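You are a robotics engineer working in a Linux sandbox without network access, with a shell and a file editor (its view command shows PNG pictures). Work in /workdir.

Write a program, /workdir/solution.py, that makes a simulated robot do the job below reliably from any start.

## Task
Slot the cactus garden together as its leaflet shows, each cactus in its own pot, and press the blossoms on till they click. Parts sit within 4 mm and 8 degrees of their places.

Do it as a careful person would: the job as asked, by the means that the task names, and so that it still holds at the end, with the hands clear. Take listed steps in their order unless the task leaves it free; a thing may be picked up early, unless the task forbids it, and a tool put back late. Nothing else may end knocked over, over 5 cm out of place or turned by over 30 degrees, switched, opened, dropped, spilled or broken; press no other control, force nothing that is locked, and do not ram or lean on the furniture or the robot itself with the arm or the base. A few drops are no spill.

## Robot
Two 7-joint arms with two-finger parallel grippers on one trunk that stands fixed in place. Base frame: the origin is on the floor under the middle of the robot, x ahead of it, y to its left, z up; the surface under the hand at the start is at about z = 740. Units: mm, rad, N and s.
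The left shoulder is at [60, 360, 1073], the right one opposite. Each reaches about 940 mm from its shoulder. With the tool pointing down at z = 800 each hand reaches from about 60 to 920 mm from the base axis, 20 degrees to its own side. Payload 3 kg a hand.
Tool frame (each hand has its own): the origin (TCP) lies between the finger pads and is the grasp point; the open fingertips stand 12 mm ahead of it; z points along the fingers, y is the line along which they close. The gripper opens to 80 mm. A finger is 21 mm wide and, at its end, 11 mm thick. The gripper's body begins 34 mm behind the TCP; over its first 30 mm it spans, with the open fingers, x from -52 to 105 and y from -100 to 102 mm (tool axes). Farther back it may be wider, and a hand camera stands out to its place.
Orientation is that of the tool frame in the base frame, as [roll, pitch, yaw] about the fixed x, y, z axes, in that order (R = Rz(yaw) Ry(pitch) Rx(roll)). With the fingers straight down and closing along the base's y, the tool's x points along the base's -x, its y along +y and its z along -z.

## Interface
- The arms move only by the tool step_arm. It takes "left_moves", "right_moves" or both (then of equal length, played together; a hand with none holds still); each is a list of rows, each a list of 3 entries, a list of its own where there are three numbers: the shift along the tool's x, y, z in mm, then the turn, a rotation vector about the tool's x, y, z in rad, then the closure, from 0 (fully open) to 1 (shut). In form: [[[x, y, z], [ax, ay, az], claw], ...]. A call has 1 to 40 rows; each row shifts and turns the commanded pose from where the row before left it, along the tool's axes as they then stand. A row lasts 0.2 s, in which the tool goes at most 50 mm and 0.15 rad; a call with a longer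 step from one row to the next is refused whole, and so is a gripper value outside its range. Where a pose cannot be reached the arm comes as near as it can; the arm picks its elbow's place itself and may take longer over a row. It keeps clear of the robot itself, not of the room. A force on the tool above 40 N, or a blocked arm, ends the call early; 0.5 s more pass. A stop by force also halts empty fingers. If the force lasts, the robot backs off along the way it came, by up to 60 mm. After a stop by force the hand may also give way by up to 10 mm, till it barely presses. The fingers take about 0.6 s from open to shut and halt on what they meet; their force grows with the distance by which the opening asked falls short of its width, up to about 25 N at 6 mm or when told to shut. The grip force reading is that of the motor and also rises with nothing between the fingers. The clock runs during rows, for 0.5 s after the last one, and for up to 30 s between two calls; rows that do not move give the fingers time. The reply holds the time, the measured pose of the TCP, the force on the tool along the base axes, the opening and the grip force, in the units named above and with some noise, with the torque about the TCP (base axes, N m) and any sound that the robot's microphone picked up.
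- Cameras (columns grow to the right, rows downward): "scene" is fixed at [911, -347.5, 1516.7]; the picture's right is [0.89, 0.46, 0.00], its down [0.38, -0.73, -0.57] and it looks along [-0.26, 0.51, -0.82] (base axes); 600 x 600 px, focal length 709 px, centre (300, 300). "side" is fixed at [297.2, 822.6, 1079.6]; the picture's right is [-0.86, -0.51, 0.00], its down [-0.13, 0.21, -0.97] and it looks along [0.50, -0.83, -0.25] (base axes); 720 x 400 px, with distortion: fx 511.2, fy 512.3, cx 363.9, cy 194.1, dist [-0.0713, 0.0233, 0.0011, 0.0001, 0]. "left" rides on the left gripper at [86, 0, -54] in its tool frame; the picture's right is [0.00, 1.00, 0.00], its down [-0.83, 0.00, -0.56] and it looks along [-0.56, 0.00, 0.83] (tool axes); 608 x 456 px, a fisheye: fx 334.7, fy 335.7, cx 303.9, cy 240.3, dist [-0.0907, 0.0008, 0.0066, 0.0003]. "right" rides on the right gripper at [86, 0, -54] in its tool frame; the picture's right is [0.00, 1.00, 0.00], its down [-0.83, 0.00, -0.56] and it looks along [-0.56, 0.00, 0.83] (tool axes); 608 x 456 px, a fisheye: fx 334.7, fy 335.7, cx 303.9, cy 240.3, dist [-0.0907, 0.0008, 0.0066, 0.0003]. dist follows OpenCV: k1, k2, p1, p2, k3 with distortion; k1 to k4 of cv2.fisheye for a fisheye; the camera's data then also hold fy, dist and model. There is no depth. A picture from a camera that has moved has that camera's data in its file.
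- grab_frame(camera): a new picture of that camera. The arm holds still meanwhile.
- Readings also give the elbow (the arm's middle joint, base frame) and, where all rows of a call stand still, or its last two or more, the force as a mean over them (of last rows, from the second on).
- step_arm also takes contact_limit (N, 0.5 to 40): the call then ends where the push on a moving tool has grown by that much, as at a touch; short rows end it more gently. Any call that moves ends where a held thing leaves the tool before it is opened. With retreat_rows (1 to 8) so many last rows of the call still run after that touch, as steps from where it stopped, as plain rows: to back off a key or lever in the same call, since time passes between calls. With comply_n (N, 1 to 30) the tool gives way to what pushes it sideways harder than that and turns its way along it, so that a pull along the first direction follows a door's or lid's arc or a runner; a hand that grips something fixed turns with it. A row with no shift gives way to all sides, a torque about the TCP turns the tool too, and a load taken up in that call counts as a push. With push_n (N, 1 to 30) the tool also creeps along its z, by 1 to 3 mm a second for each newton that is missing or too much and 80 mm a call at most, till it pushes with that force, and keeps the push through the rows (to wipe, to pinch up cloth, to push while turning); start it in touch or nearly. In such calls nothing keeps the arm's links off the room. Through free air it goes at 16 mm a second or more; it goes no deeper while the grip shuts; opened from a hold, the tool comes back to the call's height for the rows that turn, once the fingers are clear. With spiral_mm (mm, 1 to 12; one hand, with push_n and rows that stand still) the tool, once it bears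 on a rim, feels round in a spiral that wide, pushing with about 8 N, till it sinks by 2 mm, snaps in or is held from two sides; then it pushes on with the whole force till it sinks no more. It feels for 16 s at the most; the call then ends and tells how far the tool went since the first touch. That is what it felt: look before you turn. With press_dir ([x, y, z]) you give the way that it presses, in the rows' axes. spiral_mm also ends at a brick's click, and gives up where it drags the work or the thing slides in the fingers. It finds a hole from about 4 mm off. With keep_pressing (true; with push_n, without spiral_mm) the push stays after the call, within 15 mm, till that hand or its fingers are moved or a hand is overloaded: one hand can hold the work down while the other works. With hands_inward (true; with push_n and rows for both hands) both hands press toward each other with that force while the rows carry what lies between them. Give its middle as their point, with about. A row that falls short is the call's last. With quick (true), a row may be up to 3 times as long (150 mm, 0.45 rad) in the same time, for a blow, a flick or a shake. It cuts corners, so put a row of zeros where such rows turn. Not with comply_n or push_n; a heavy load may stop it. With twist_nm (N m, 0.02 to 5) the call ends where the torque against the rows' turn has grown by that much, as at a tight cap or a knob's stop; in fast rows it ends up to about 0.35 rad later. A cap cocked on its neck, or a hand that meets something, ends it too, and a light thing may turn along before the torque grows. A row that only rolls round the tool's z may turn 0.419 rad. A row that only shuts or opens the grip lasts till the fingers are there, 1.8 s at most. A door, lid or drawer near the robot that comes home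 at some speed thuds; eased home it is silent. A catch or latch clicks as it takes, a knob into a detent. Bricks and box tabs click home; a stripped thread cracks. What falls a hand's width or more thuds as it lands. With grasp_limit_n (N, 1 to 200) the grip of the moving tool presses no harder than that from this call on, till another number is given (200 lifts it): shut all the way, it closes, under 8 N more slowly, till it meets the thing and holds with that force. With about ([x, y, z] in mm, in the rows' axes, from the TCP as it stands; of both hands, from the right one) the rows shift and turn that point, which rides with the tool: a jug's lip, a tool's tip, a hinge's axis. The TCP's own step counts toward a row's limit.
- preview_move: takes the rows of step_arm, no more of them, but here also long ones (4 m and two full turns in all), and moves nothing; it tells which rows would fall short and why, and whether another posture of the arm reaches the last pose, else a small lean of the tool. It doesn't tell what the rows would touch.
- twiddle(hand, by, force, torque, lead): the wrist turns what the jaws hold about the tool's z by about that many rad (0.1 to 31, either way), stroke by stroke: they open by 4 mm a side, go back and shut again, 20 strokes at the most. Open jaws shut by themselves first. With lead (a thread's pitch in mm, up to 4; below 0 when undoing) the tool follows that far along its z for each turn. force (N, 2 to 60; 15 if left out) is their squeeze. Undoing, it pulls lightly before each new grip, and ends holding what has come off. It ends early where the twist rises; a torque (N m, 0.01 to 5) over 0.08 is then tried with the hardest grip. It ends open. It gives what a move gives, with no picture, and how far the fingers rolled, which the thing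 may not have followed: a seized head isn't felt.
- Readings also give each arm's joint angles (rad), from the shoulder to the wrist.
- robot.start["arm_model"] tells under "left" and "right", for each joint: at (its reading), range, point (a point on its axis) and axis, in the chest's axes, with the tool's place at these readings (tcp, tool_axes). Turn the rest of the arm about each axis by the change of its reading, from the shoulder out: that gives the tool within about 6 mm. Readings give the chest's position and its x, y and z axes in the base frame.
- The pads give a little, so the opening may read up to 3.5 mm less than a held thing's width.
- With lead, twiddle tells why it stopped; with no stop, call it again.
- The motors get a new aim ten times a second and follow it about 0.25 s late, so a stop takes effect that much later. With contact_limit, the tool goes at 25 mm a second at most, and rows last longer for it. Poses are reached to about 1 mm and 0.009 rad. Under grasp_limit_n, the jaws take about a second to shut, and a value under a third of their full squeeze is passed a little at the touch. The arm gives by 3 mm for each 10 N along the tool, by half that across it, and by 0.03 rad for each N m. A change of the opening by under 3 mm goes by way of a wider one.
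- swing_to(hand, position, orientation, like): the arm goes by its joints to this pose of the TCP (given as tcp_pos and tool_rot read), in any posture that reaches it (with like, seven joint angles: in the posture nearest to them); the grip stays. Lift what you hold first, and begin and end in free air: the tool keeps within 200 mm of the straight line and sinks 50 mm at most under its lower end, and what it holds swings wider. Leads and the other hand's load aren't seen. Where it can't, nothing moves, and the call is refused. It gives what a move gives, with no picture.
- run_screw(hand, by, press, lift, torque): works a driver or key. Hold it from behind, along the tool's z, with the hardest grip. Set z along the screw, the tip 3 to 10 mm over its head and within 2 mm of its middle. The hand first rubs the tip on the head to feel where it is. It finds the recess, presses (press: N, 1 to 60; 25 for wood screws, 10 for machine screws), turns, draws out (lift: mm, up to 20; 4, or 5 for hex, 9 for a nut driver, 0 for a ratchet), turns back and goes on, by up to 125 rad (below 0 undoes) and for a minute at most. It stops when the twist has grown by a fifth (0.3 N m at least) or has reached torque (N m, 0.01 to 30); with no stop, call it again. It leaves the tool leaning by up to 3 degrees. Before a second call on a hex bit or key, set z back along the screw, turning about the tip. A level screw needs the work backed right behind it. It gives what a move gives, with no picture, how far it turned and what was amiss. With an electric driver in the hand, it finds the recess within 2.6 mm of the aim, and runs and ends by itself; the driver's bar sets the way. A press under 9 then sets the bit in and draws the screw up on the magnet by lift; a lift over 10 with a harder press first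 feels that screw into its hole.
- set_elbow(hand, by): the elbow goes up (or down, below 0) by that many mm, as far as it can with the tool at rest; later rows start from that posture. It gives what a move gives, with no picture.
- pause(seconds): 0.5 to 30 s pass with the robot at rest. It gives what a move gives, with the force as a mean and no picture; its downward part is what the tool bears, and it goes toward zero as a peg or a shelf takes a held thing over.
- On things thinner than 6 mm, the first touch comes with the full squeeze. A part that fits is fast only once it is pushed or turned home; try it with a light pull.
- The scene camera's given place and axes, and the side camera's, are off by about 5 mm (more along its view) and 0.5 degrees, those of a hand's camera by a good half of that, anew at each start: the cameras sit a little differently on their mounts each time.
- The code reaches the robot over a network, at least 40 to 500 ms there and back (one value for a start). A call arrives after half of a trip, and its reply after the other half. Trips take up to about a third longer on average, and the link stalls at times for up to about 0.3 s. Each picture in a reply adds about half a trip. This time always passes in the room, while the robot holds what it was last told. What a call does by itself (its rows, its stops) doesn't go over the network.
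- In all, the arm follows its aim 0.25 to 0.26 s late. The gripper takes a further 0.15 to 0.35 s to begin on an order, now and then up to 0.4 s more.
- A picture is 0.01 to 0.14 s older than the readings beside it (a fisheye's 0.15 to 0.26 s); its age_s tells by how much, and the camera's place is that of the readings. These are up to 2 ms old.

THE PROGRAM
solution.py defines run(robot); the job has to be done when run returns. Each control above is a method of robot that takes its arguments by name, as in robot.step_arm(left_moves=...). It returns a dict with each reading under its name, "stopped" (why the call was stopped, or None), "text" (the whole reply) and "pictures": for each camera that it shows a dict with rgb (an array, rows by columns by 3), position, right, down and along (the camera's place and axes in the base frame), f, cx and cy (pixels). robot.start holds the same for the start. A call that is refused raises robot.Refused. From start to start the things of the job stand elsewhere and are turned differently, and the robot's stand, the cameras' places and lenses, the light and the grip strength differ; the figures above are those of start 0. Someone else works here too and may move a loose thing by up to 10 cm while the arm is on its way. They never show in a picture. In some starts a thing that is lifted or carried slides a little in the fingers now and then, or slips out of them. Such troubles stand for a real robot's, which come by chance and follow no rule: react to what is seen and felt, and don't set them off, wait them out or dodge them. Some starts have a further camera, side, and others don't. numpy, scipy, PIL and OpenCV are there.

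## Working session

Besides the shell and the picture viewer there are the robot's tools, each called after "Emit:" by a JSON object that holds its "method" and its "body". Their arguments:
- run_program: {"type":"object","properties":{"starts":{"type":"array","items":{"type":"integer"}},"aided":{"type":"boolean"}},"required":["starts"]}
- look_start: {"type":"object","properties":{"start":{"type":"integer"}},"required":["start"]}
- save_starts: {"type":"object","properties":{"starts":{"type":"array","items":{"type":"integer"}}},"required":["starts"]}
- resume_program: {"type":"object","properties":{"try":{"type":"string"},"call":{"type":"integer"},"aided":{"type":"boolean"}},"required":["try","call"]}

Start 0 reads:
t: 0.0
left_tcp_pos: [509.2, 223.6, 1028.0]
left_tool_rot: [-3.141, 0.001, -3.141]
left_force: [-0.6, 0.6, 0.2]
left_torque: [0.0, 0.02, 0.0]
left_gripper_width: 80.1
left_finger_force: 0.1
left_joint angles: [0.19, -0.18, 0.105, 2.393, 0.023, 0.927, 0.279]
left_elbow: [82.4, 347.4, 1398.5]
right_tcp_pos: [577.6, -169.9, 1082.8]
right_tool_rot: [-3.141, -0.002, 3.141]
right_force: [-0.5, 0.7, 0.1]
right_torque: [-0.01, 0.01, -0.01]
right_gripper_width: 80.0
right_finger_force: 0.1
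right_joint angles: [0.283, 0.002, 0.07, 2.033, 0.0, 1.105, 0.353]
right_elbow: [138.7, -331.5, 1389.8]
chest position: [-0.1, -1.0, 1072.7]
chest axes: [[1.0, 0.0, 0.0], [0.0, 1.0, 0.0], [0.0, 0.0, 1.0]]
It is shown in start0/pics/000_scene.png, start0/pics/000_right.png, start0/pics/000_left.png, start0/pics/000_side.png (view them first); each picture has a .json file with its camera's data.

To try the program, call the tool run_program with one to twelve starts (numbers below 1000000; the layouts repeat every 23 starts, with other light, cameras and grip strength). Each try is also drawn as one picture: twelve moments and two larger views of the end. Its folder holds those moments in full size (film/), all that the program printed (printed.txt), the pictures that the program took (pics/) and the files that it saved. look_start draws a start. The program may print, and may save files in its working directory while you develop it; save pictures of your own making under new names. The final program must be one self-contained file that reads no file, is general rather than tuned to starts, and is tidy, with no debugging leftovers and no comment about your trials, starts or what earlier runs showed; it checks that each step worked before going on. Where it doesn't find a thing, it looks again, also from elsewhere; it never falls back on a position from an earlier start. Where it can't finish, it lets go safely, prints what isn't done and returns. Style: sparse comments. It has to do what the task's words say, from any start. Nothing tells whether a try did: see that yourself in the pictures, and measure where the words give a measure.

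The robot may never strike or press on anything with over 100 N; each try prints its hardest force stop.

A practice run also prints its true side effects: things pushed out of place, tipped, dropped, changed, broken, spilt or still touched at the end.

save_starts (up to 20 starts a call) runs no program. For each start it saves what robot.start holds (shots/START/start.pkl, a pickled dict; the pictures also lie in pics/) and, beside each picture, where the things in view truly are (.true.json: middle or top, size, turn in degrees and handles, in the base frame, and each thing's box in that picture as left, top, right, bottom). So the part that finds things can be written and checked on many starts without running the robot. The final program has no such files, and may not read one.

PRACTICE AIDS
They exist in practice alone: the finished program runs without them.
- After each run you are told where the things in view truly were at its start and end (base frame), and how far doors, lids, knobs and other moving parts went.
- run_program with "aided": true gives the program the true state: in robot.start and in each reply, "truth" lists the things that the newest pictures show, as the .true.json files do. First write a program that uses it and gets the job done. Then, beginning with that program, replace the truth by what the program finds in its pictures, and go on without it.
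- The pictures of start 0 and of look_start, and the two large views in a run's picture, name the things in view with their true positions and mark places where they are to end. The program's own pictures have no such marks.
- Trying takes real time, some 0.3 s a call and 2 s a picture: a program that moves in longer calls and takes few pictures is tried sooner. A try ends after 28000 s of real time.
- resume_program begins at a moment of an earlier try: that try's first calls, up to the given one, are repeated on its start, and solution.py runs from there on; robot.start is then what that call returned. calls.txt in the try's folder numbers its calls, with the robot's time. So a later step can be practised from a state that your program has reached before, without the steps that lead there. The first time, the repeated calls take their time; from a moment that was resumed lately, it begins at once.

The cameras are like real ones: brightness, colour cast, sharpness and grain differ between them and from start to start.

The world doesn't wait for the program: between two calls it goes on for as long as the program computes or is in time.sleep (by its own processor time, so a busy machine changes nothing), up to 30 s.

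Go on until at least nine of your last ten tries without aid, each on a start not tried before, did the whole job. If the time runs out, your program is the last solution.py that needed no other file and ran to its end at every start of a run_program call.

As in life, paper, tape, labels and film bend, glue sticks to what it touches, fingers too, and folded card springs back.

```bash
cd /workdir; ls -laR . | head -50; for f in start0/pics/*.json; do echo $f; cat $f; echo; done; nproc; free -g; python3 -c "import cv2, scipy, numpy; print(cv2.__version__, scipy.__version__, numpy.__version__)"
```

```text
.:
total 16
drwxr-xr-x  4 agent agent 4096 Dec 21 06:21 .
drwxr-xr-x 22 root  root  4096 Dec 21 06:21 ..
drwxr-xr-x  2 agent agent 4096 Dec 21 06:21 pics
drwxr-xr-x  3 agent agent 4096 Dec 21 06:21 start0

./pics:
total 8
drwxr-xr-x 2 agent agent 4096 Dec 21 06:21 .
drwxr-xr-x 4 agent agent 4096 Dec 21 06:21 ..

./start0:
total 12
drwxr-xr-x 3 agent agent 4096 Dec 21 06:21 .
drwxr-xr-x 4 agent agent 4096 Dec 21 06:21 ..
drwxr-xr-x 2 agent agent 4096 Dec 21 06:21 pics

./start0/pics:
total 1640
drwxr-xr-x 2 agent agent   4096 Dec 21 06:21 .
drwxr-xr-x 3 agent agent   4096 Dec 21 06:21 ..
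-rw-r--r-- 1 agent agent    271 Jan  1  1970 000_left.json
-rw-r--r-- 1 agent agent 339344 Jan  1  1970 000_left.png
-rw-r--r-- 1 agent agent    270 Jan  1  1970 000_right.json
-rw-r--r-- 1 agent agent 356592 Jan  1  1970 000_right.png
-rw-r--r-- 1 agent agent    196 Jan  1  1970 000_scene.json
-rw-r--r-- 1 agent agent 582883 Jan  1  1970 000_scene.png
-rw-r--r-- 1 agent agent    274 Jan  1  1970 000_side.json
-rw-r--r-- 1 agent agent 368022 Jan  1  1970 000_side.png
start0/pics/000_left.json
{"position": [423.3, 222.1, 1081.6], "right": [0.0002, 1.0, -0.0002], "down": [0.8252, -0.0001, 0.5649], "along": [0.5649, -0.0003, -0.8252], "f": 334.7, "cx": 303.9, "cy": 240.3, "fy": 335.7, "dist": [-0.0907, 0.0008, 0.0066, 0.0003], "model": "fisheye", "age_s": 0.185}
start0/pics/000_right.json
{"position": [491.8, -170.9, 1137.3], "right": [0.003, 1.0, -0.0007], "down": [0.8274, -0.002, 0.5616], "along": [0.5616, -0.0022, -0.8274], "f": 334.7, "cx": 303.9, "cy": 240.3, "fy": 335.7, "dist": [-0.0907, 0.0008, 0.0066, 0.0003], "model": "fisheye", "age_s": 0.168}
start0/pics/000_scene.json
{"position": [911.0, -347.5, 1516.7], "right": [0.8877, 0.4604, 0.0], "down": [0.3775, -0.7279, -0.5725], "along": [-0.2636, 0.5082, -0.8199], "f": 709.3, "cx": 300.0, "cy": 300.0, "age_s": 0.072}
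start0/pics/000_side.json
{"position": [297.2, 822.6, 1079.6], "right": [-0.8578, -0.5141, 0.0], "down": [-0.1271, 0.2121, -0.969], "along": [0.4981, -0.8311, -0.2472], "f": 511.2, "cx": 363.9, "cy": 194.1, "fy": 512.3, "dist": [-0.0713, 0.0233, 0.0011, 0.0001, 0], "model": "radial", "age_s": 0.103}
2
               total        used        free      shared  buff/cache   available
Mem:               3           0           3           0           0           3
Swap:              0           0           0
4.12.0 1.16.1 2.3.5
```

View /workdir/start0/pics/000_scene.png

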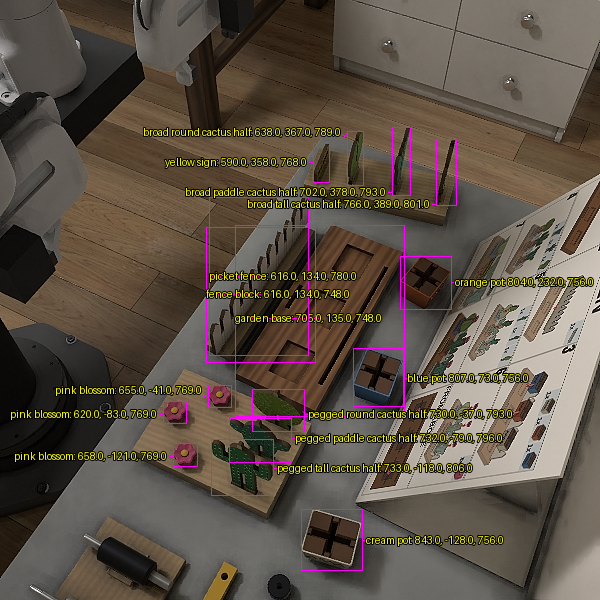

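View /workdir/start0/pics/000_right.png

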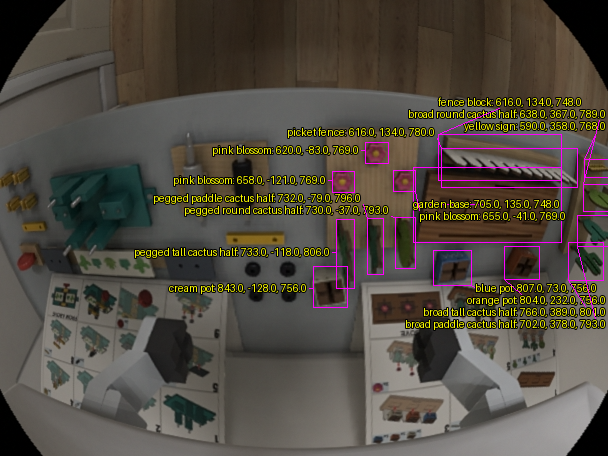

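View /workdir/start0/pics/000_left.png

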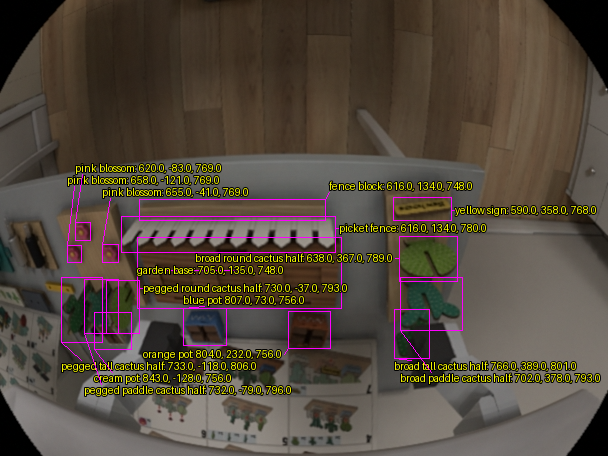

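View /workdir/start0/pics/000_side.png

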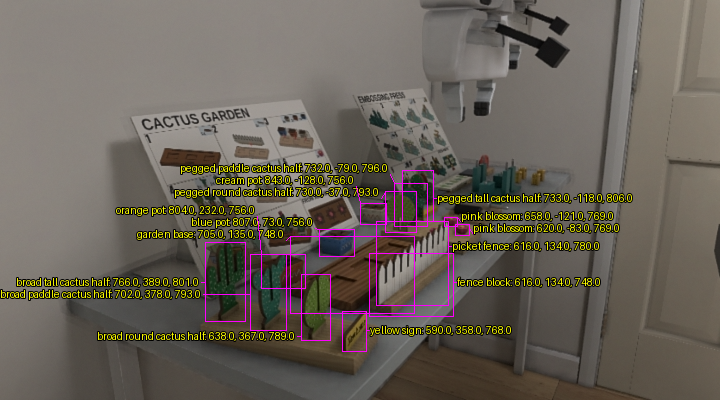

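Emit:
{"method": "save_starts", "body": {"starts": [0,1,2,3,4,5,6,7,8,9,10,11]}}

```text
shots/0: start.pkl, pics/000_scene.true.json, pics/000_right.true.json, pics/000_left.true.json, pics/000_side.true.json
shots/1: start.pkl, pics/000_scene.true.json, pics/000_right.true.json, pics/000_left.true.json, pics/000_side.true.json
shots/2: start.pkl, pics/000_scene.true.json, pics/000_right.true.json, pics/000_left.true.json, pics/000_side.true.json
shots/3: start.pkl, pics/000_scene.true.json, pics/000_right.true.json, pics/000_left.true.json, pics/000_side.true.json
shots/4: start.pkl, pics/000_scene.true.json, pics/000_right.true.json, pics/000_left.true.json, pics/000_side.true.json
shots/5: start.pkl, pics/000_scene.true.json, pics/000_right.true.json, pics/000_left.true.json, pics/000_side.true.json
shots/6: start.pkl, pics/000_scene.true.json, pics/000_right.true.json, pics/000_left.true.json, pics/000_side.true.json
shots/7: start.pkl, pics/000_scene.true.json, pics/000_right.true.json, pics/000_left.true.json, pics/000_side.true.json
shots/8: start.pkl, pics/000_scene.true.json, pics/000_right.true.json, pics/000_left.true.json, pics/000_side.true.json
shots/9: start.pkl, pics/000_scene.true.json, pics/000_right.true.json, pics/000_left.true.json, pics/000_side.true.json
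shots/10: start.pkl, pics/000_scene.true.json, pics/000_right.true.json, pics/000_left.true.json, pics/000_side.true.json
shots/11: start.pkl, pics/000_scene.true.json, pics/000_right.true.json, pics/000_left.true.json, pics/000_side.true.json
```

Emit:
{"method": "save_starts", "body": {"starts": [12,13,14,15,16,17,18,19,20,21,22]}}

```text
shots/12: start.pkl, pics/000_scene.true.json, pics/000_right.true.json, pics/000_left.true.json, pics/000_side.true.json
shots/13: start.pkl, pics/000_scene.true.json, pics/000_right.true.json, pics/000_left.true.json, pics/000_side.true.json
shots/14: start.pkl, pics/000_scene.true.json, pics/000_right.true.json, pics/000_left.true.json, pics/000_side.true.json
shots/15: start.pkl, pics/000_scene.true.json, pics/000_right.true.json, pics/000_left.true.json, pics/000_side.true.json
shots/16: start.pkl, pics/000_scene.true.json, pics/000_right.true.json, pics/000_left.true.json, pics/000_side.true.json
shots/17: start.pkl, pics/000_scene.true.json, pics/000_right.true.json, pics/000_left.true.json, pics/000_side.true.json
shots/18: start.pkl, pics/000_scene.true.json, pics/000_right.true.json, pics/000_left.true.json, pics/000_side.true.json
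shots/19: start.pkl, pics/000_scene.true.json, pics/000_right.true.json, pics/000_left.true.json, pics/000_side.true.json
shots/20: start.pkl, pics/000_scene.true.json, pics/000_right.true.json, pics/000_left.true.json, pics/000_side.true.json
shots/21: start.pkl, pics/000_scene.true.json, pics/000_right.true.json, pics/000_left.true.json, pics/000_side.true.json
shots/22: start.pkl, pics/000_scene.true.json, pics/000_right.true.json, pics/000_left.true.json, pics/000_side.true.json
```

```bash
cd /workdir; ls -la shots/0 shots/0/pics; cat shots/0/pics/000_scene.true.json; python3 -c "
import pickle
d=pickle.load(open('shots/0/start.pkl','rb'))
for k,v in d.items():
    if k=='pictures':
        for c,p in v.items(): print(c,{a:(b if a!='rgb' else b.shape) for a,b in p.items()})
    else: print(k,v)
"
```

```text
shots/0:
total 3540
drwxr-xr-x  3 agent agent    4096 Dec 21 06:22 .
drwxr-xr-x 25 agent agent    4096 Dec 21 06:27 ..
drwxr-xr-x  2 agent agent    4096 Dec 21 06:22 pics
-rw-r--r--  1 agent agent 3611084 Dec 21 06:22 start.pkl

shots/0/pics:
total 1592
drwxr-xr-x 2 agent agent   4096 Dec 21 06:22 .
drwxr-xr-x 3 agent agent   4096 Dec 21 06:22 ..
-rw-r--r-- 1 agent agent    271 Jan  1  1970 000_left.json
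-rw-r--r-- 1 agent agent 323342 Jan  1  1970 000_left.png
-rw-r--r-- 1 agent agent   2802 Jan  1  1970 000_left.true.json
-rw-r--r-- 1 agent agent    270 Jan  1  1970 000_right.json
-rw-r--r-- 1 agent agent 339380 Jan  1  1970 000_right.png
-rw-r--r-- 1 agent agent   2809 Jan  1  1970 000_right.true.json
-rw-r--r-- 1 agent agent    196 Jan  1  1970 000_scene.json
-rw-r--r-- 1 agent agent 562887 Jan  1  1970 000_scene.png
-rw-r--r-- 1 agent agent   2809 Jan  1  1970 000_scene.true.json
-rw-r--r-- 1 agent agent    274 Jan  1  1970 000_side.json
-rw-r--r-- 1 agent agent 357367 Jan  1  1970 000_side.png
-rw-r--r-- 1 agent agent   2780 Jan  1  1970 000_side.true.json
{"time_s": 0.0, "things": [{"name": "garden base", "centre": [705.0, 135.0, 748.0], "size": [270.0, 110.0, 16.0], "yaw": -90.0, "tilt": 0, "foot_top_z": [740.0, 756.0], "box": [235, 225, 404, 416]}, {"name": "picket fence", "centre": [616.0, 134.0, 780.0], "size": [246.0, 5.0, 68.0], "yaw": -90.0, "tilt": 0, "foot_top_z": [746.0, 814.0], "box": [209, 197, 308, 355]}, {"name": "yellow sign", "centre": [590.0, 358.0, 768.0], "size": [66.0, 5.0, 31.0], "yaw": -80.0, "tilt": 0, "foot_top_z": [752.0, 783.0], "box": [313, 143, 329, 182]}, {"name": "blue pot", "centre": [807.0, 73.0, 756.0], "size": [53.0, 45.0, 32.0], "yaw": -85.0, "tilt": 0, "foot_top_z": [740.0, 772.0], "box": [353, 348, 403, 406]}, {"name": "broad round cactus half", "centre": [638.0, 367.0, 789.0], "size": [70.0, 5.0, 90.0], "yaw": -80.0, "tilt": 0, "foot_top_z": [744.0, 834.0], "box": [347, 131, 363, 185]}, {"name": "pegged round cactus half", "centre": [730.0, -37.0, 793.0], "size": [62.0, 5.0, 98.0], "yaw": 2.0, "tilt": 0, "foot_top_z": [744.0, 842.0], "box": [252, 389, 304, 431]}, {"name": "orange pot", "centre": [804.0, 232.0, 756.0], "size":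 [53.0, 45.0, 32.0], "yaw": -100.0, "tilt": 0, "foot_top_z": [740.0, 772.0], "box": [400, 256, 451, 309]}, {"name": "broad tall cactus half", "centre": [766.0, 389.0, 801.0], "size": [75.0, 5.0, 115.0], "yaw": -80.0, "tilt": 0, "foot_top_z": [744.0, 859.0], "box": [436, 139, 456, 205]}, {"name": "pegged tall cactus half", "centre": [733.0, -118.0, 806.0], "size": [67.0, 5.0, 124.0], "yaw": 2.0, "tilt": 3, "foot_top_z": [744.0, 868.0], "box": [211, 439, 273, 495]}, {"name": "cream pot", "centre": [843.0, -128.0, 756.0], "size": [53.0, 45.0, 32.0], "yaw": 11.0, "tilt": 0, "foot_top_z": [740.0, 772.0], "box": [301, 509, 362, 570]}, {"name": "broad paddle cactus half", "centre": [702.0, 378.0, 793.0], "size": [76.0, 5.0, 98.0], "yaw": -80.0, "tilt": 0, "foot_top_z": [744.0, 842.0], "box": [392, 127, 410, 195]}, {"name": "pegged paddle cactus half", "centre": [732.0, -79.0, 796.0], "size": [72.0, 5.0, 104.0], "yaw": 2.0, "tilt": 0, "foot_top_z": [744.0, 848.0], "box": [229, 418, 291, 462]}, {"name": "pink blossom", "centre": [655.0, -41.0, 769.0], "size": [25.0, 25.0, 14.0], "yaw": 2.0, "tilt": 0, "foot_top_z": [762.0, 776.0], "box": [208, 385, 231, 407]}, {"name": "pink blossom", "centre": [658.0, -121.0, 769.0], "size": [25.0, 25.0, 14.0], "yaw": 2.0, "tilt": 0, "foot_top_z": [762.0, 776.0], "box": [173, 443, 197, 466]}, {"name": "pink blossom", "centre": [620.0, -83.0, 769.0], "size": [25.0, 25.0, 14.0], "yaw": 2.0, "tilt": 0, "foot_top_z": [762.0, 776.0], "box": [163, 401, 186, 423]}, {"name": "fence block", "centre": [616.0, 134.0, 748.0], "size": [230.0, 36.0, 16.0], "yaw": -90.0, "tilt": 0, "foot_top_z": [740.0, 756.0], "box": [206, 227, 315, 362]}]}stopped None
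text t: 0.0
left_tcp_pos: [509.2, 223.6, 1028.0]
left_tool_rot: [-3.141, 0.001, -3.141]
left_force: [-0.6, 0.6, 0.2]
left_torque: [0.0, 0.02, 0.0]
left_gripper_width: 80.1
left_finger_force: 0.1
left_joint angles: [0.19, -0.18, 0.105, 2.393, 0.023, 0.927, 0.279]
left_elbow: [82.4, 347.4, 1398.5]
right_tcp_pos: [577.6, -169.9, 1082.8]
right_tool_rot: [-3.141, -0.002, 3.141]
right_force: [-0.5, 0.7, 0.1]
right_torque: [-0.01, 0.01, -0.01]
right_gripper_width: 80.0
right_finger_force: 0.1
right_joint angles: [0.283, 0.002, 0.07, 2.033, 0.0, 1.105, 0.353]
right_elbow: [138.7, -331.5, 1389.8]
chest position: [-0.1, -1.0, 1072.7]
chest axes: [[1.0, 0.0, 0.0], [0.0, 1.0, 0.0], [0.0, 0.0, 1.0]]
t 0.0
left_tcp_pos [509.2, 223.6, 1028.0]
left_tool_rot [-3.141, 0.001, -3.141]
left_force [-0.6, 0.6, 0.2]
left_torque [0.0, 0.02, 0.0]
left_gripper_width 80.1
left_finger_force 0.1
left_joint angles [0.19, -0.18, 0.105, 2.393, 0.023, 0.927, 0.279]
left_elbow [82.4, 347.4, 1398.5]
right_tcp_pos [577.6, -169.9, 1082.8]
right_tool_rot [-3.141, -0.002, 3.141]
right_force [-0.5, 0.7, 0.1]
right_torque [-0.01, 0.01, -0.01]
right_gripper_width 80.0
right_finger_force 0.1
right_joint angles [0.283, 0.002, 0.07, 2.033, 0.0, 1.105, 0.353]
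right_elbow [138.7, -331.5, 1389.8]
chest position [-0.1, -1.0, 1072.7]
chest axes [[1.0, 0.0, 0.0], [0.0, 1.0, 0.0], [0.0, 0.0, 1.0]]
scene {'position': array([ 911. , -347.5, 1516.7]), 'right': array([0.8877, 0.4604, 0.    ]), 'down': array([ 0.3775, -0.7279, -0.5725]), 'along': array([-0.2636,  0.5082, -0.8199]), 'f': 709.3, 'cx': 300.0, 'cy': 300.0, 'age_s': 0.072, 'rgb': (600, 600, 3)}
right {'position': array([ 491.8, -170.9, 1137.3]), 'right': array([ 3.e-03,  1.e+00, -7.e-04]), 'down': array([ 0.8274, -0.002 ,  0.5616]), 'along': array([ 0.5616, -0.0022, -0.8274]), 'f': 334.7, 'cx': 303.9, 'cy': 240.3, 'fy': 335.7, 'dist': array([-0.0907,  0.0008,  0.0066,  0.0003]), 'model': 'fisheye', 'age_s': 0.168, 'rgb': (456, 608, 3)}
left {'position': array([ 423.3,  222.1, 1081.6]), 'right': array([ 2.e-04,  1.e+00, -2.e-04]), 'down': array([ 8.252e-01, -1.000e-04,  5.649e-01]), 'along': array([ 5.649e-01, -3.000e-04, -8.252e-01]), 'f': 334.7, 'cx': 303.9, 'cy': 240.3, 'fy': 335.7, 'dist': array([-0.0907,  0.0008,  0.0066,  0.0003]), 'model': 'fisheye', 'age_s': 0.185, 'rgb': (456, 608, 3)}
side {'position': array([ 297.2,  822.6, 1079.6]), 'right': array([-0.8578, -0.5141,  0.    ]), 'down': array([-0.1271,  0.2121, -0.969 ]), 'along': array([ 0.4981, -0.8311, -0.2472]), 'f': 511.2, 'cx': 363.9, 'cy': 194.1, 'fy': 512.3, 'dist': array([-0.0713,  0.0233,  0.0011,  0.0001,  0.    ]), 'model': 'radial', 'age_s': 0.103, 'rgb': (400, 720, 3)}
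```

```bash
cd /workdir; mkdir -p tools v; cat > tools/mont.py <<'E'
import sys, cv2, numpy as np
def mont(files, cols, scale=1.0, out='v/m.png', crop=None, labels=None):
    ims=[]
    for i,f in enumerate(files):
        im=cv2.imread(f) if isinstance(f,str) else f
        if crop: im=im[crop[1]:crop[3],crop[0]:crop[2]]
        im=cv2.resize(im,None,fx=scale,fy=scale,interpolation=cv2.INTER_CUBIC if scale>1 else cv2.INTER_AREA)
        if labels: cv2.putText(im,str(labels[i]),(5,20),0,0.6,(0,255,255),2)
        ims.append(im)
    h=max(i.shape[0] for i in ims); w=max(i.shape[1] for i in ims)
    rows=(len(ims)+cols-1)//cols
    M=np.zeros((rows*h,cols*w,3),np.uint8)
    for k,im in enumerate(ims):
        M[k//cols*h:k//cols*h+im.shape[0],k%cols*w:k%cols*w+im.shape[1]]=im
    cv2.imwrite(out,M)
if __name__=='__main__':
    mont(sys.argv[4:],int(sys.argv[2]),float(sys.argv[3]),sys.argv[1],labels=[f.split('/')[-1][:-4] for f in sys.argv[4:]])
E
python3 -c "
import sys; sys.path.insert(0,'tools')
from mont import mont
mont([f'shots/{i}/pics/000_scene.png' for i in range(12)],4,0.8,'v/a.png',labels=range(12))
mont([f'shots/{i}/pics/000_scene.png' for i in range(12,23)],4,0.8,'v/b.png',labels=range(12,23))
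"
python3 - <<'E'
import json,glob,pickle
for s in range(23):
    T={}
    for f in glob.glob(f'/workdir/shots/{s}/pics/*.true.json'):
        for t in json.load(open(f))['things']:
            T[(t['name'],tuple(t['centre']))]=t
    d=pickle.load(open(f'/workdir/shots/{s}/start.pkl','rb'))
    print('==',s,d['left_tcp_pos'],d['right_tcp_pos'],d['chest position'],list(d['pictures']), d['pictures']['scene']['position'])
    if s<5:
      for k in sorted(T):
        t=T[k];print('  ',t['name'],t['centre'],t['size'],t['yaw'],t['tilt'],t['foot_top_z'])
E
```

```text
== 0 [509.2, 223.6, 1028.0] [577.6, -169.9, 1082.8] [-0.1, -1.0, 1072.7] ['scene', 'right', 'left', 'side'] [ 911.  -347.5 1516.7]
   blue pot [807.0, 73.0, 756.0] [53.0, 45.0, 32.0] -85.0 0 [740.0, 772.0]
   broad paddle cactus half [702.0, 378.0, 793.0] [76.0, 5.0, 98.0] -80.0 0 [744.0, 842.0]
   broad round cactus half [638.0, 367.0, 789.0] [70.0, 5.0, 90.0] -80.0 0 [744.0, 834.0]
   broad tall cactus half [766.0, 389.0, 801.0] [75.0, 5.0, 115.0] -80.0 0 [744.0, 859.0]
   cream pot [843.0, -128.0, 756.0] [53.0, 45.0, 32.0] 11.0 0 [740.0, 772.0]
   fence block [616.0, 134.0, 748.0] [230.0, 36.0, 16.0] -90.0 0 [740.0, 756.0]
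   garden base [705.0, 135.0, 748.0] [270.0, 110.0, 16.0] -90.0 0 [740.0, 756.0]
   orange pot [804.0, 232.0, 756.0] [53.0, 45.0, 32.0] -100.0 0 [740.0, 772.0]
   pegged paddle cactus half [732.0, -79.0, 796.0] [72.0, 5.0, 104.0] 2.0 0 [744.0, 848.0]
   pegged round cactus half [730.0, -37.0, 793.0] [62.0, 5.0, 98.0] 2.0 0 [744.0, 842.0]
   pegged tall cactus half [733.0, -118.0, 806.0] [67.0, 5.0, 124.0] 2.0 3 [744.0, 868.0]
   picket fence [616.0, 134.0, 780.0] [246.0, 5.0, 68.0] -90.0 0 [746.0, 814.0]
   pink blossom [620.0, -83.0, 769.0] [25.0, 25.0, 14.0] 2.0 0 [762.0, 776.0]
   pink blossom [655.0, -41.0, 769.0] [25.0, 25.0, 14.0] 2.0 0 [762.0, 776.0]
   pink blossom [658.0, -121.0, 769.0] [25.0, 25.0, 14.0] 2.0 0 [762.0, 776.0]
   yellow sign [590.0, 358.0, 768.0] [66.0, 5.0, 31.0] -80.0 0 [752.0, 783.0]
== 1 [607.2, 195.0, 1006.2] [577.5, -213.8, 1031.7] [-0.7, 0.1, 1073.7] ['scene', 'right', 'left', 'side'] [ 751.9 -646.7 1292.2]
   blue pot [805.0, -41.0, 756.0] [53.0, 45.0, 32.0] -88.0 0 [740.0, 772.0]
   broad paddle cactus half [744.0, 257.0, 793.0] [76.0, 5.0, 98.0] -94.0 0 [744.0, 842.0]
   broad round cactus half [679.0, 262.0, 789.0] [70.0, 5.0, 90.0] -94.0 0 [744.0, 834.0]
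   broad tall cactus half [809.0, 253.0, 801.0] [75.0, 5.0, 115.0] -94.0 0 [744.0, 859.0]
   cream pot [812.0, 35.0, 756.0] [53.0, 45.0, 32.0] -90.0 0 [740.0, 772.0]
   garden base [705.0, 35.0, 748.0] [270.0, 110.0, 16.0] -90.0 0 [740.0, 756.0]
   orange pot [808.0, 134.0, 756.0] [53.0, 45.0, 32.0] -97.0 0 [740.0, 772.0]
   pegged paddle cactus half [706.0, -198.0, 796.0] [72.0, 5.0, 104.0] 5.0 0 [744.0, 848.0]
   pegged round cactus half [702.0, -157.0, 793.0] [62.0, 5.0, 98.0] 5.0 0 [744.0, 842.0]
   pegged tall cactus half [710.0, -238.0, 806.0] [67.0, 5.0, 124.0] 5.0 3 [744.0, 868.0]
   picket fence [598.0, 62.0, 780.0] [246.0, 5.0, 68.0] -84.0 0 [746.0, 814.0]
   pink blossom [595.0, -208.0, 769.0] [25.0, 25.0, 14.0] 5.0 0 [762.0, 776.0]
   pink blossom [628.0, -165.0, 769.0] [25.0, 25.0, 14.0] 5.0 0 [762.0, 776.0]
   pink blossom [635.0, -245.0, 769.0] [25.0, 25.0, 14.0] 5.0 0 [762.0, 776.0]
   slotted block [719.0, 259.0, 751.0] [80.0, 210.0, 22.0] -94.0 0 [740.0, 762.0]
   yellow sign [629.0, 265.0, 768.0] [66.0, 5.0, 31.0] -94.0 0 [752.0, 783.0]
== 2 [626.8, 167.8, 1083.0] [517.4, -249.0, 1079.1] [-0.3, -0.4, 1073.8] ['scene', 'right', 'left', 'side'] [ 860.3 -432.3 1537. ]
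   blue pot [810.0, -146.0, 756.0] [53.0, 45.0, 32.0] -94.0 0 [740.0, 772.0]
   broad paddle cactus half [722.0, 212.0, 793.0] [76.0, 5.0, 98.0] -97.0 0 [744.0, 842.0]
   broad round cactus half [658.0, 219.0, 789.0] [70.0, 5.0, 90.0] -97.0 0 [744.0, 834.0]
   broad tall cactus half [787.0, 205.0, 801.0] [75.0, 5.0, 115.0] -97.0 0 [744.0, 859.0]
   cream pot [803.0, -19.0, 756.0] [53.0, 45.0, 32.0] 92.0 0 [740.0, 772.0]
   garden base [705.0, 2.0, 748.0] [270.0, 110.0, 16.0] -90.0 0 [740.0, 756.0]
   orange pot [808.0, 69.0, 756.0] [53.0, 45.0, 32.0] -73.0 0 [740.0, 772.0]
   pegged paddle cactus half [777.0, -252.0, 796.0] [72.0, 5.0, 104.0] 1.0 0 [744.0, 848.0]
   pegged round cactus half [776.0, -210.0, 793.0] [62.0, 5.0, 98.0] 1.0 0 [744.0, 842.0]
   pegged tall cactus half [777.0, -292.0, 806.0] [67.0, 5.0, 124.0] 1.0 3 [744.0, 868.0]
   picket fence [601.0, -32.0, 780.0] [246.0, 5.0, 68.0] -88.0 0 [746.0, 814.0]
   pink blossom [665.0, -254.0, 769.0] [25.0, 25.0, 14.0] 1.0 0 [762.0, 776.0]
   pink blossom [701.0, -213.0, 769.0] [25.0, 25.0, 14.0] 1.0 0 [762.0, 776.0]
   pink blossom [702.0, -293.0, 769.0] [25.0, 25.0, 14.0] 1.0 0 [762.0, 776.0]
   slotted block [698.0, 215.0, 751.0] [80.0, 210.0, 22.0] -97.0 0 [740.0, 762.0]
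   yellow sign [608.0, 225.0, 768.0] [66.0, 5.0, 31.0] -97.0 0 [752.0, 783.0]
== 3 [596.2, 268.5, 998.0] [529.5, -152.7, 1070.3] [-0.3, 0.9, 1073.3] ['scene', 'right', 'left', 'side'] [ 731.  -375.2 1553. ]
   blue pot [809.0, -17.0, 756.0] [53.0, 45.0, 32.0] -87.0 0 [740.0, 772.0]
   broad paddle cactus half [750.0, 343.0, 793.0] [76.0, 5.0, 98.0] -90.0 0 [744.0, 842.0]
   broad round cactus half [685.0, 343.0, 789.0] [70.0, 5.0, 90.0] -90.0 0 [744.0, 834.0]
   broad tall cactus half [814.0, 343.0, 801.0] [75.0, 5.0, 115.0] -90.0 0 [744.0, 859.0]
   cream pot [808.0, 84.0, 756.0] [53.0, 45.0, 32.0] -89.0 0 [740.0, 772.0]
   garden base [707.0, 73.0, 748.0] [270.0, 110.0, 16.0] -93.0 0 [740.0, 756.0]
   orange pot [812.0, 173.0, 756.0] [53.0, 45.0, 32.0] -90.0 0 [740.0, 772.0]
   pegged paddle cactus half [762.0, -150.0, 796.0] [72.0, 5.0, 104.0] -2.0 0 [744.0, 848.0]
   pegged round cactus half [763.0, -108.0, 793.0] [62.0, 5.0, 98.0] -2.0 0 [744.0, 842.0]
   pegged tall cactus half [760.0, -190.0, 806.0] [67.0, 5.0, 124.0] -2.0 3 [744.0, 868.0]
   picket fence [599.0, 111.0, 780.0] [246.0, 5.0, 68.0] -91.0 0 [746.0, 814.0]
   pink blossom [650.0, -146.0, 769.0] [25.0, 25.0, 14.0] -2.0 0 [762.0, 776.0]
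   pink blossom [685.0, -187.0, 769.0] [25.0, 25.0, 14.0] -2.0 0 [762.0, 776.0]
   pink blossom [688.0, -108.0, 769.0] [25.0, 25.0, 14.0] -2.0 0 [762.0, 776.0]
   slotted block [725.0, 343.0, 751.0] [80.0, 210.0, 22.0] -90.0 0 [740.0, 762.0]
   yellow sign [635.0, 343.0, 768.0] [66.0, 5.0, 31.0] -90.0 0 [752.0, 783.0]
== 4 [593.6, 223.2, 1033.9] [544.9, -255.8, 989.1] [-1.7, 1.6, 1073.2] ['scene', 'right', 'left', 'side'] [ 883.3 -630.8 1825.2]
   blue pot [802.0, -90.0, 756.0] [53.0, 45.0, 32.0] -88.0 0 [740.0, 772.0]
   broad paddle cactus half [737.0, 192.0, 793.0] [76.0, 5.0, 98.0] -105.0 0 [744.0, 842.0]
   broad round cactus half [674.0, 209.0, 789.0] [70.0, 5.0, 90.0] -105.0 0 [744.0, 834.0]
   broad tall cactus half [800.0, 174.0, 801.0] [75.0, 5.0, 115.0] -105.0 0 [744.0, 859.0]
   cream pot [797.0, -4.0, 756.0] [53.0, 45.0, 32.0] -88.0 0 [740.0, 772.0]
   garden base [701.0, -23.0, 748.0] [270.0, 110.0, 16.0] -89.0 0 [740.0, 756.0]
   orange pot [805.0, 86.0, 756.0] [53.0, 45.0, 32.0] -80.0 0 [740.0, 772.0]
   pegged paddle cactus half [739.0, -260.0, 796.0] [72.0, 5.0, 104.0] -9.0 0 [744.0, 848.0]
   pegged round cactus half [746.0, -219.0, 793.0] [62.0, 5.0, 98.0] -9.0 0 [744.0, 842.0]
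   pegged tall cactus half [733.0, -299.0, 806.0] [67.0, 5.0, 124.0] -9.0 3 [744.0, 868.0]
   picket fence [592.0, -18.0, 780.0] [246.0, 5.0, 68.0] -92.0 0 [746.0, 814.0]
   pink blossom [629.0, -243.0, 769.0] [25.0, 25.0, 14.0] -9.0 0 [762.0, 776.0]
   pink blossom [659.0, -288.0, 769.0] [25.0, 25.0, 14.0] -9.0 0 [762.0, 776.0]
   pink blossom [671.0, -209.0, 769.0] [25.0, 25.0, 14.0] -9.0 0 [762.0, 776.0]
   slotted block [690.0, -252.0, 753.0] [116.0, 170.0, 27.0] -99.0 0 [740.0, 767.0]
   yellow sign [627.0, 222.0, 768.0] [66.0, 5.0, 31.0] -105.0 0 [752.0, 783.0]
== 5 [528.0, 245.9, 1018.8] [593.5, -228.9, 1064.4] [-0.6, 0.6, 1072.1] ['scene', 'right', 'left', 'side'] [ 878.9  537.9 1585.6]
== 6 [559.4, 285.0, 1070.1] [643.0, -209.0, 1084.1] [0.0, -0.5, 1073.1] ['scene', 'right', 'left', 'side'] [ 355.5  725.3 1355.8]
== 7 [598.8, 187.4, 1070.7] [583.9, -325.7, 1039.4] [-0.7, -0.8, 1073.2] ['scene', 'right', 'left', 'side'] [ 913.8  616.2 1438.8]
== 8 [566.3, 171.7, 1075.2] [479.1, -237.5, 1082.2] [0.7, -0.6, 1072.3] ['scene', 'right', 'left', 'side'] [ 707.  -656.4 1843.8]
== 9 [476.5, 199.4, 1002.4] [488.4, -256.4, 1054.0] [0.9, 1.4, 1073.4] ['scene', 'right', 'left', 'side'] [ 701.1 -800.2 1711.8]
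== 10 [480.9, 61.0, 1038.9] [556.4, -391.5, 1018.8] [-0.5, -0.4, 1073.3] ['scene', 'right', 'left', 'side'] [-106.  -182.8 1435.6]
== 11 [605.1, 243.3, 1017.9] [534.6, -322.1, 987.0] [0.7, -0.8, 1073.2] ['scene', 'right', 'left', 'side'] [ 739.2 -548.3 1582.4]
== 12 [508.1, 248.7, 1062.2] [570.3, -208.1, 1011.8] [-1.1, 0.4, 1073.3] ['scene', 'right', 'left', 'side'] [ 874.7  509.5 1493.7]
== 13 [567.4, 187.5, 1020.2] [606.9, -302.3, 1014.6] [0.4, 0.4, 1072.9] ['scene', 'right', 'left', 'side'] [ 788.2 -446.1 1546.7]
== 14 [520.9, 172.0, 1048.0] [593.6, -212.8, 1016.2] [0.4, 0.8, 1073.1] ['scene', 'right', 'left', 'side'] [ 811.8  705.  1413.3]
== 15 [517.3, 212.6, 1020.5] [547.1, -270.3, 1039.3] [-0.7, 0.4, 1073.1] ['scene', 'right', 'left', 'side'] [ 912.1  677.6 1768.2]
== 16 [560.2, 254.6, 1041.2] [638.1, -257.1, 992.1] [1.6, -0.8, 1073.6] ['scene', 'right', 'left', 'side'] [ 878.3  590.3 1392.5]
== 17 [611.9, 287.8, 1046.8] [478.8, -202.0, 993.0] [0.3, 0.1, 1073.4] ['scene', 'right', 'left', 'side'] [ 463.  -410.6 1534. ]
== 18 [535.5, 132.2, 1031.6] [567.6, -287.7, 982.8] [0.7, -1.3, 1071.8] ['scene', 'right', 'left', 'side'] [ 655.6  636.9 1280.9]
== 19 [543.0, 274.6, 1084.8] [571.9, -251.1, 997.5] [-0.1, 0.0, 1072.3] ['scene', 'right', 'left', 'side'] [ 760.5  639.3 1382.1]
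== 20 [511.5, 230.1, 1041.6] [575.4, -242.9, 991.4] [-0.1, -0.4, 1073.0] ['scene', 'right', 'left', 'side'] [ 874.   553.9 1503.2]
== 21 [616.9, 278.6, 1012.3] [559.2, -241.6, 1045.3] [-0.4, -0.0, 1072.9] ['scene', 'right', 'left', 'side'] [ 627.6 -581.5 1379.5]
== 22 [579.6, 278.3, 1060.0] [619.3, -232.2, 1002.7] [0.7, 0.0, 1073.0] ['scene', 'right', 'left', 'side'] [ 784.3 -750.7 1320.3]
```

View /workdir/v/a.png

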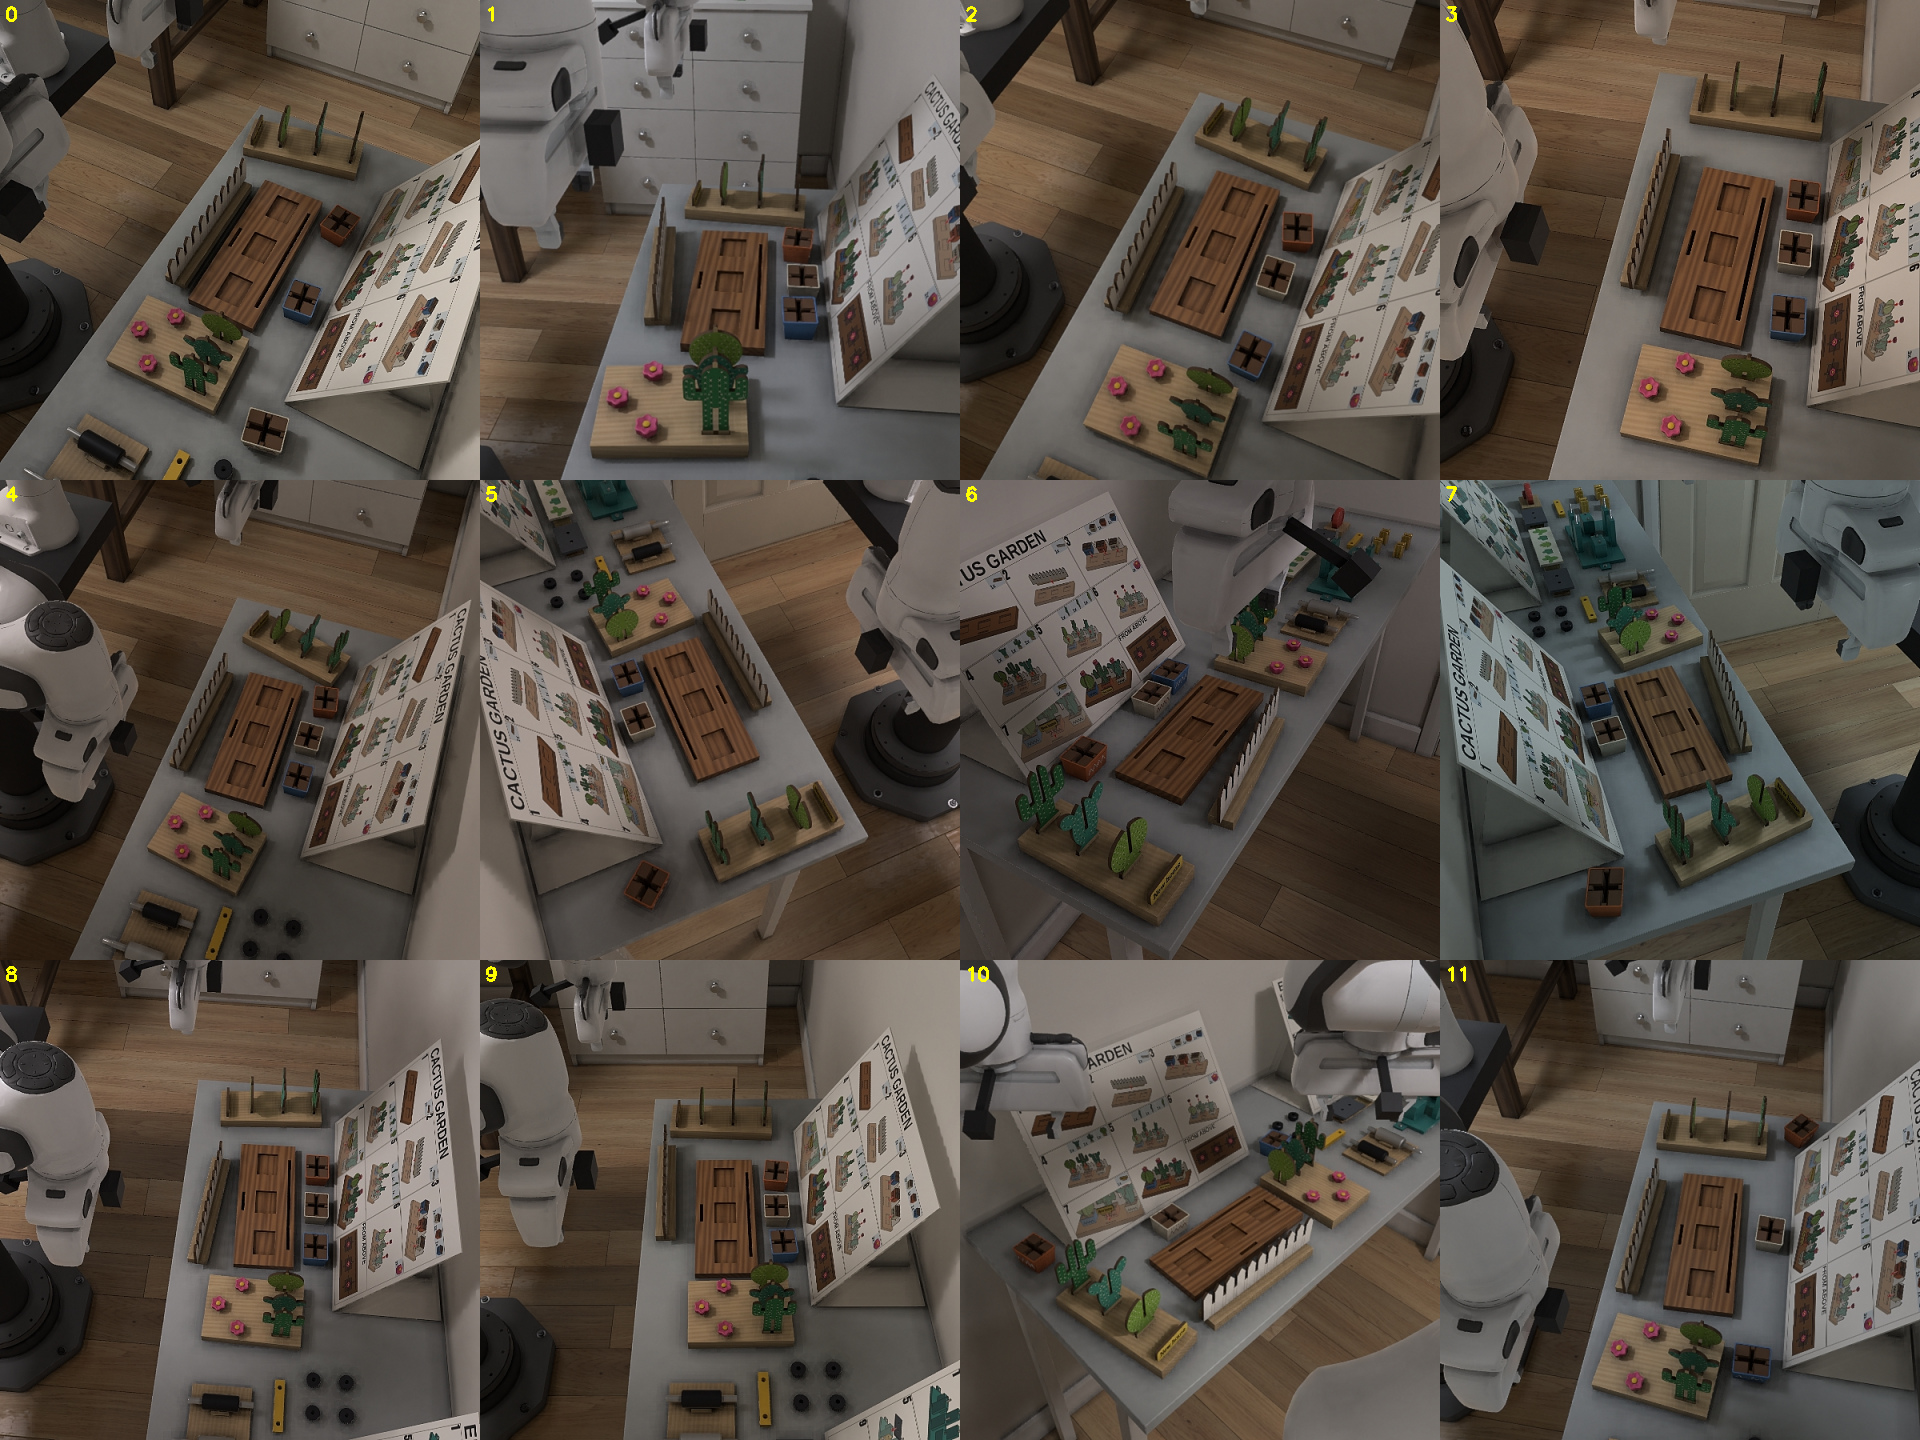

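```bash
cd /workdir; cat > tools/truth.py <<'E'
import json,glob
def truth(s):
    T={}
    for f in glob.glob(f'/workdir/shots/{s}/pics/*.true.json'):
        for t in json.load(open(f))['things']:
            T[(t['name'],tuple(t['centre']))]=t
    return [T[k] for k in sorted(T)]
E
python3 - <<'E'
import sys; sys.path.insert(0,'/workdir/tools')
from truth import truth
names=['garden base','picket fence','orange pot','cream pot','blue pot','broad paddle cactus half','pegged paddle cactus half']
print(names)
alln=set()
for s in range(23):
    T=truth(s)
    for t in T: alln.add((t['name'],tuple(t['size'])))
    row=''
    for n in names:
        t=[t for t in T if t['name']==n]
        row+=' | %4d %4d %4d'%(t[0]['centre'][0],t[0]['centre'][1],t[0]['yaw']) if t else ' | -'
    print('%2d'%s,row, T[0]['foot_top_z'])
for a in sorted(alln): print(a)
E
cat > solution.py <<'E'
import numpy as np
from scipy.spatial.transform import Rotation as Rot

def run(robot):
    print(robot.start.keys())
    print(robot.start.get('arm_model'))
    st = robot.start
    def pose(h, r):
        return np.array(r[h+'_tcp_pos']), Rot.from_euler('xyz', r[h+'_tool_rot']).as_matrix()
    cur = {'r': st}
    def go(h, p, R):
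        p0, R0 = pose(h, cur['r'])
        p = np.array(p, float)
        rv = Rot.from_matrix(R0.T @ R).as_rotvec()
        n = int(max(np.linalg.norm(p-p0)/40, np.linalg.norm(rv)/0.12))+1
        rows = []
        Rc = R0
        for i in range(n):
            rows.append([(Rc.T @ (p-p0)/n).tolist(), (rv/n).tolist(), 0.0])
            Rc = Rc @ Rot.from_rotvec(rv/n).as_matrix()
        r = robot.step_arm(**{h+'_moves': rows})
        cur['r'] = r
        print(r['text'], list(r.get('pictures', {})))
        return r
    D = np.diag([-1., 1, -1])
    def cam_at(h, c, R):
        go(h, np.array(c) - R @ np.array([86, 0, -54]), R)
        r = robot.grab_frame(camera=h)
        print(r['text'])
    Ry = lambda a: Rot.from_euler('y', a, degrees=True).as_matrix()
    Rz = lambda a: Rot.from_euler('z', a, degrees=True).as_matrix()
    go('right', [500, -350, 1080], D)
    R = Ry(-20) @ D
    cam_at('left', [680, 135, 1040], R)
    cam_at('left', [790, 200, 1040], R)
    cam_at('left', [790, 60, 1040], R)
    cam_at('left', [740, 60, 960], R)
    cam_at('left', [740, 200, 960], R)
    cam_at('left', [620, 135, 960], D)
    cam_at('left', [500, 135, 940], D)
    cam_at('left', [500, 370, 960], D)
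E
```

```text
['garden base', 'picket fence', 'orange pot', 'cream pot', 'blue pot', 'broad paddle cactus half', 'pegged paddle cactus half']
 0  |  705  135  -90 |  616  134  -90 |  804  232 -100 |  843 -128   11 |  807   73  -85 |  702  378  -80 |  732  -79    2 [740.0, 772.0]
 1  |  705   35  -90 |  598   62  -84 |  808  134  -97 |  812   35  -90 |  805  -41  -88 |  744  257  -94 |  706 -198    5 [740.0, 772.0]
 2  |  705    2  -90 |  601  -32  -88 |  808   69  -73 |  803  -19   92 |  810 -146  -94 |  722  212  -97 |  777 -252    1 [740.0, 772.0]
 3  |  707   73  -93 |  599  111  -91 |  812  173  -90 |  808   84  -89 |  809  -17  -87 |  750  343  -90 |  762 -150   -2 [740.0, 772.0]
 4  |  701  -23  -89 |  592  -18  -92 |  805   86  -80 |  797   -4  -88 |  802  -90  -88 |  737  192 -105 |  739 -260   -9 [740.0, 772.0]
 5  |  705   35  -90 |  604  -35  -89 |  888  299 -139 |  812   35  -90 |  801  -59  -90 |  711  290  -89 |  781 -186    6 [740.0, 772.0]
 6  |  705  134  -89 |  599  159  -83 |  808  274  -88 |  801  109  -88 |  809   38  -88 |  706  395  -91 |  733  -98    2 [747.0, 775.0]
 7  |  712  -14  -89 |  602  -39  -99 |  885  246 -109 |  812  -15  -90 |  812 -103  -90 |  715  214  -82 |  719 -241   10 [747.0, 775.0]
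 8  |  716   -6  -89 |  609  -26  -96 |  812   73  -90 |  812  -15  -90 |  812 -103  -90 |  737  228  -86 |  758 -232   -2 [740.0, 772.0]
 9  |  703  -31  -89 |  590   30  -88 |  801   58  -98 |  797  -29  -91 |  805 -110  -87 |  721  216  -92 |  775 -241    1 [740.0, 772.0]
10  |  580 -219  -45 |  484 -264  -46 |  530  103 -126 |  608 -115  -44 |  844 -319  144 |  420  -39  -36 |  747 -347   45 [740.0, 772.0]
11  |  704  -21  -88 |  594  -25  -92 |  852  252   54 |  809    2  -93 |  799 -230 -180 |  709  217  -88 |  716 -257   -6 [747.0, 775.0]
12  |  705   35  -90 |  608   35  -90 |  807  130  -96 |  812   35  -90 |  802 -110  -89 |  698  290  -87 |  702 -187   -1 [740.0, 772.0]
13  |  703   35  -88 |  597   62  -95 |  805  134  -86 |  806    4  -78 |  806 -101  -89 |  716  248  -95 |  716 -201  -11 [747.0, 775.0]
14  |  712   60  -92 |  610   91  -91 |  812  173  -90 |  811   80  -89 |  839 -184  165 |  731  335  -86 |  741 -155    1 [747.0, 775.0]
15  |  712   -9  -87 |  605   24  -93 |  812   73  -90 |  812  -15  -90 |  812 -103  -90 |  748  223  -91 |  775 -236    6 [747.0, 775.0]
16  |  710   67  -90 |  594   52  -93 |  807  134  -86 |  812   35  -90 |  805  -49  -94 |  718  276  -91 |  755 -189    1 [747.0, 775.0]
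17  |  705   85  -90 |  607   47  -91 |  809  181  -93 |  806  -64  -82 |  811   15  -93 |  733  291  -86 |  726 -170   -4 [740.0, 772.0]
18  |  716   -4  -91 |  601  -12  -85 |  812   73  -90 |  812  -15  -90 |  812 -103  -90 |  697  203  -88 |  719 -250    6 [740.0, 772.0]
19  |  703   61  -92 |  608   85  -90 |  807  179  -86 |  806   46  -79 |  830 -179 -160 |  724  273  -97 |  713 -170   -2 [747.0, 775.0]
20  |  707   11  -90 |  600   -2  -92 |  882  237  175 |  808  -46  -97 |  809 -124  -88 |  731  222  -84 |  706 -241    0 [740.0, 772.0]
21  |  710  106  -92 |  604   92  -92 |  809  188  -89 |  812   85  -90 |  812   -3  -90 |  723  322  -80 |  738 -153    6 [740.0, 772.0]
22  |  708    0  -94 |  593  -33  -91 |  865  243  111 |  812  -15  -90 |  812 -103  -90 |  709  238  -87 |  731 -246   10 [740.0, 772.0]
('black roller', (26.0, 26.0, 106.0))
('blue pot', (53.0, 45.0, 32.0))
('broad paddle cactus half', (76.0, 5.0, 98.0))
('broad round cactus half', (70.0, 5.0, 90.0))
('broad tall cactus half', (75.0, 5.0, 115.0))
('cream pot', (53.0, 45.0, 32.0))
('fence block', (230.0, 36.0, 16.0))
('garden base', (270.0, 110.0, 16.0))
('orange pot', (53.0, 45.0, 32.0))
('pegged paddle cactus half', (72.0, 5.0, 104.0))
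('pegged round cactus half', (62.0, 5.0, 98.0))
('pegged tall cactus half', (67.0, 5.0, 124.0))
('picket fence', (246.0, 5.0, 68.0))
('pink blossom', (25.0, 25.0, 14.0))
('slotted block', (80.0, 210.0, 22.0))
('slotted block', (116.0, 170.0, 27.0))
('yellow sign', (66.0, 5.0, 31.0))
```

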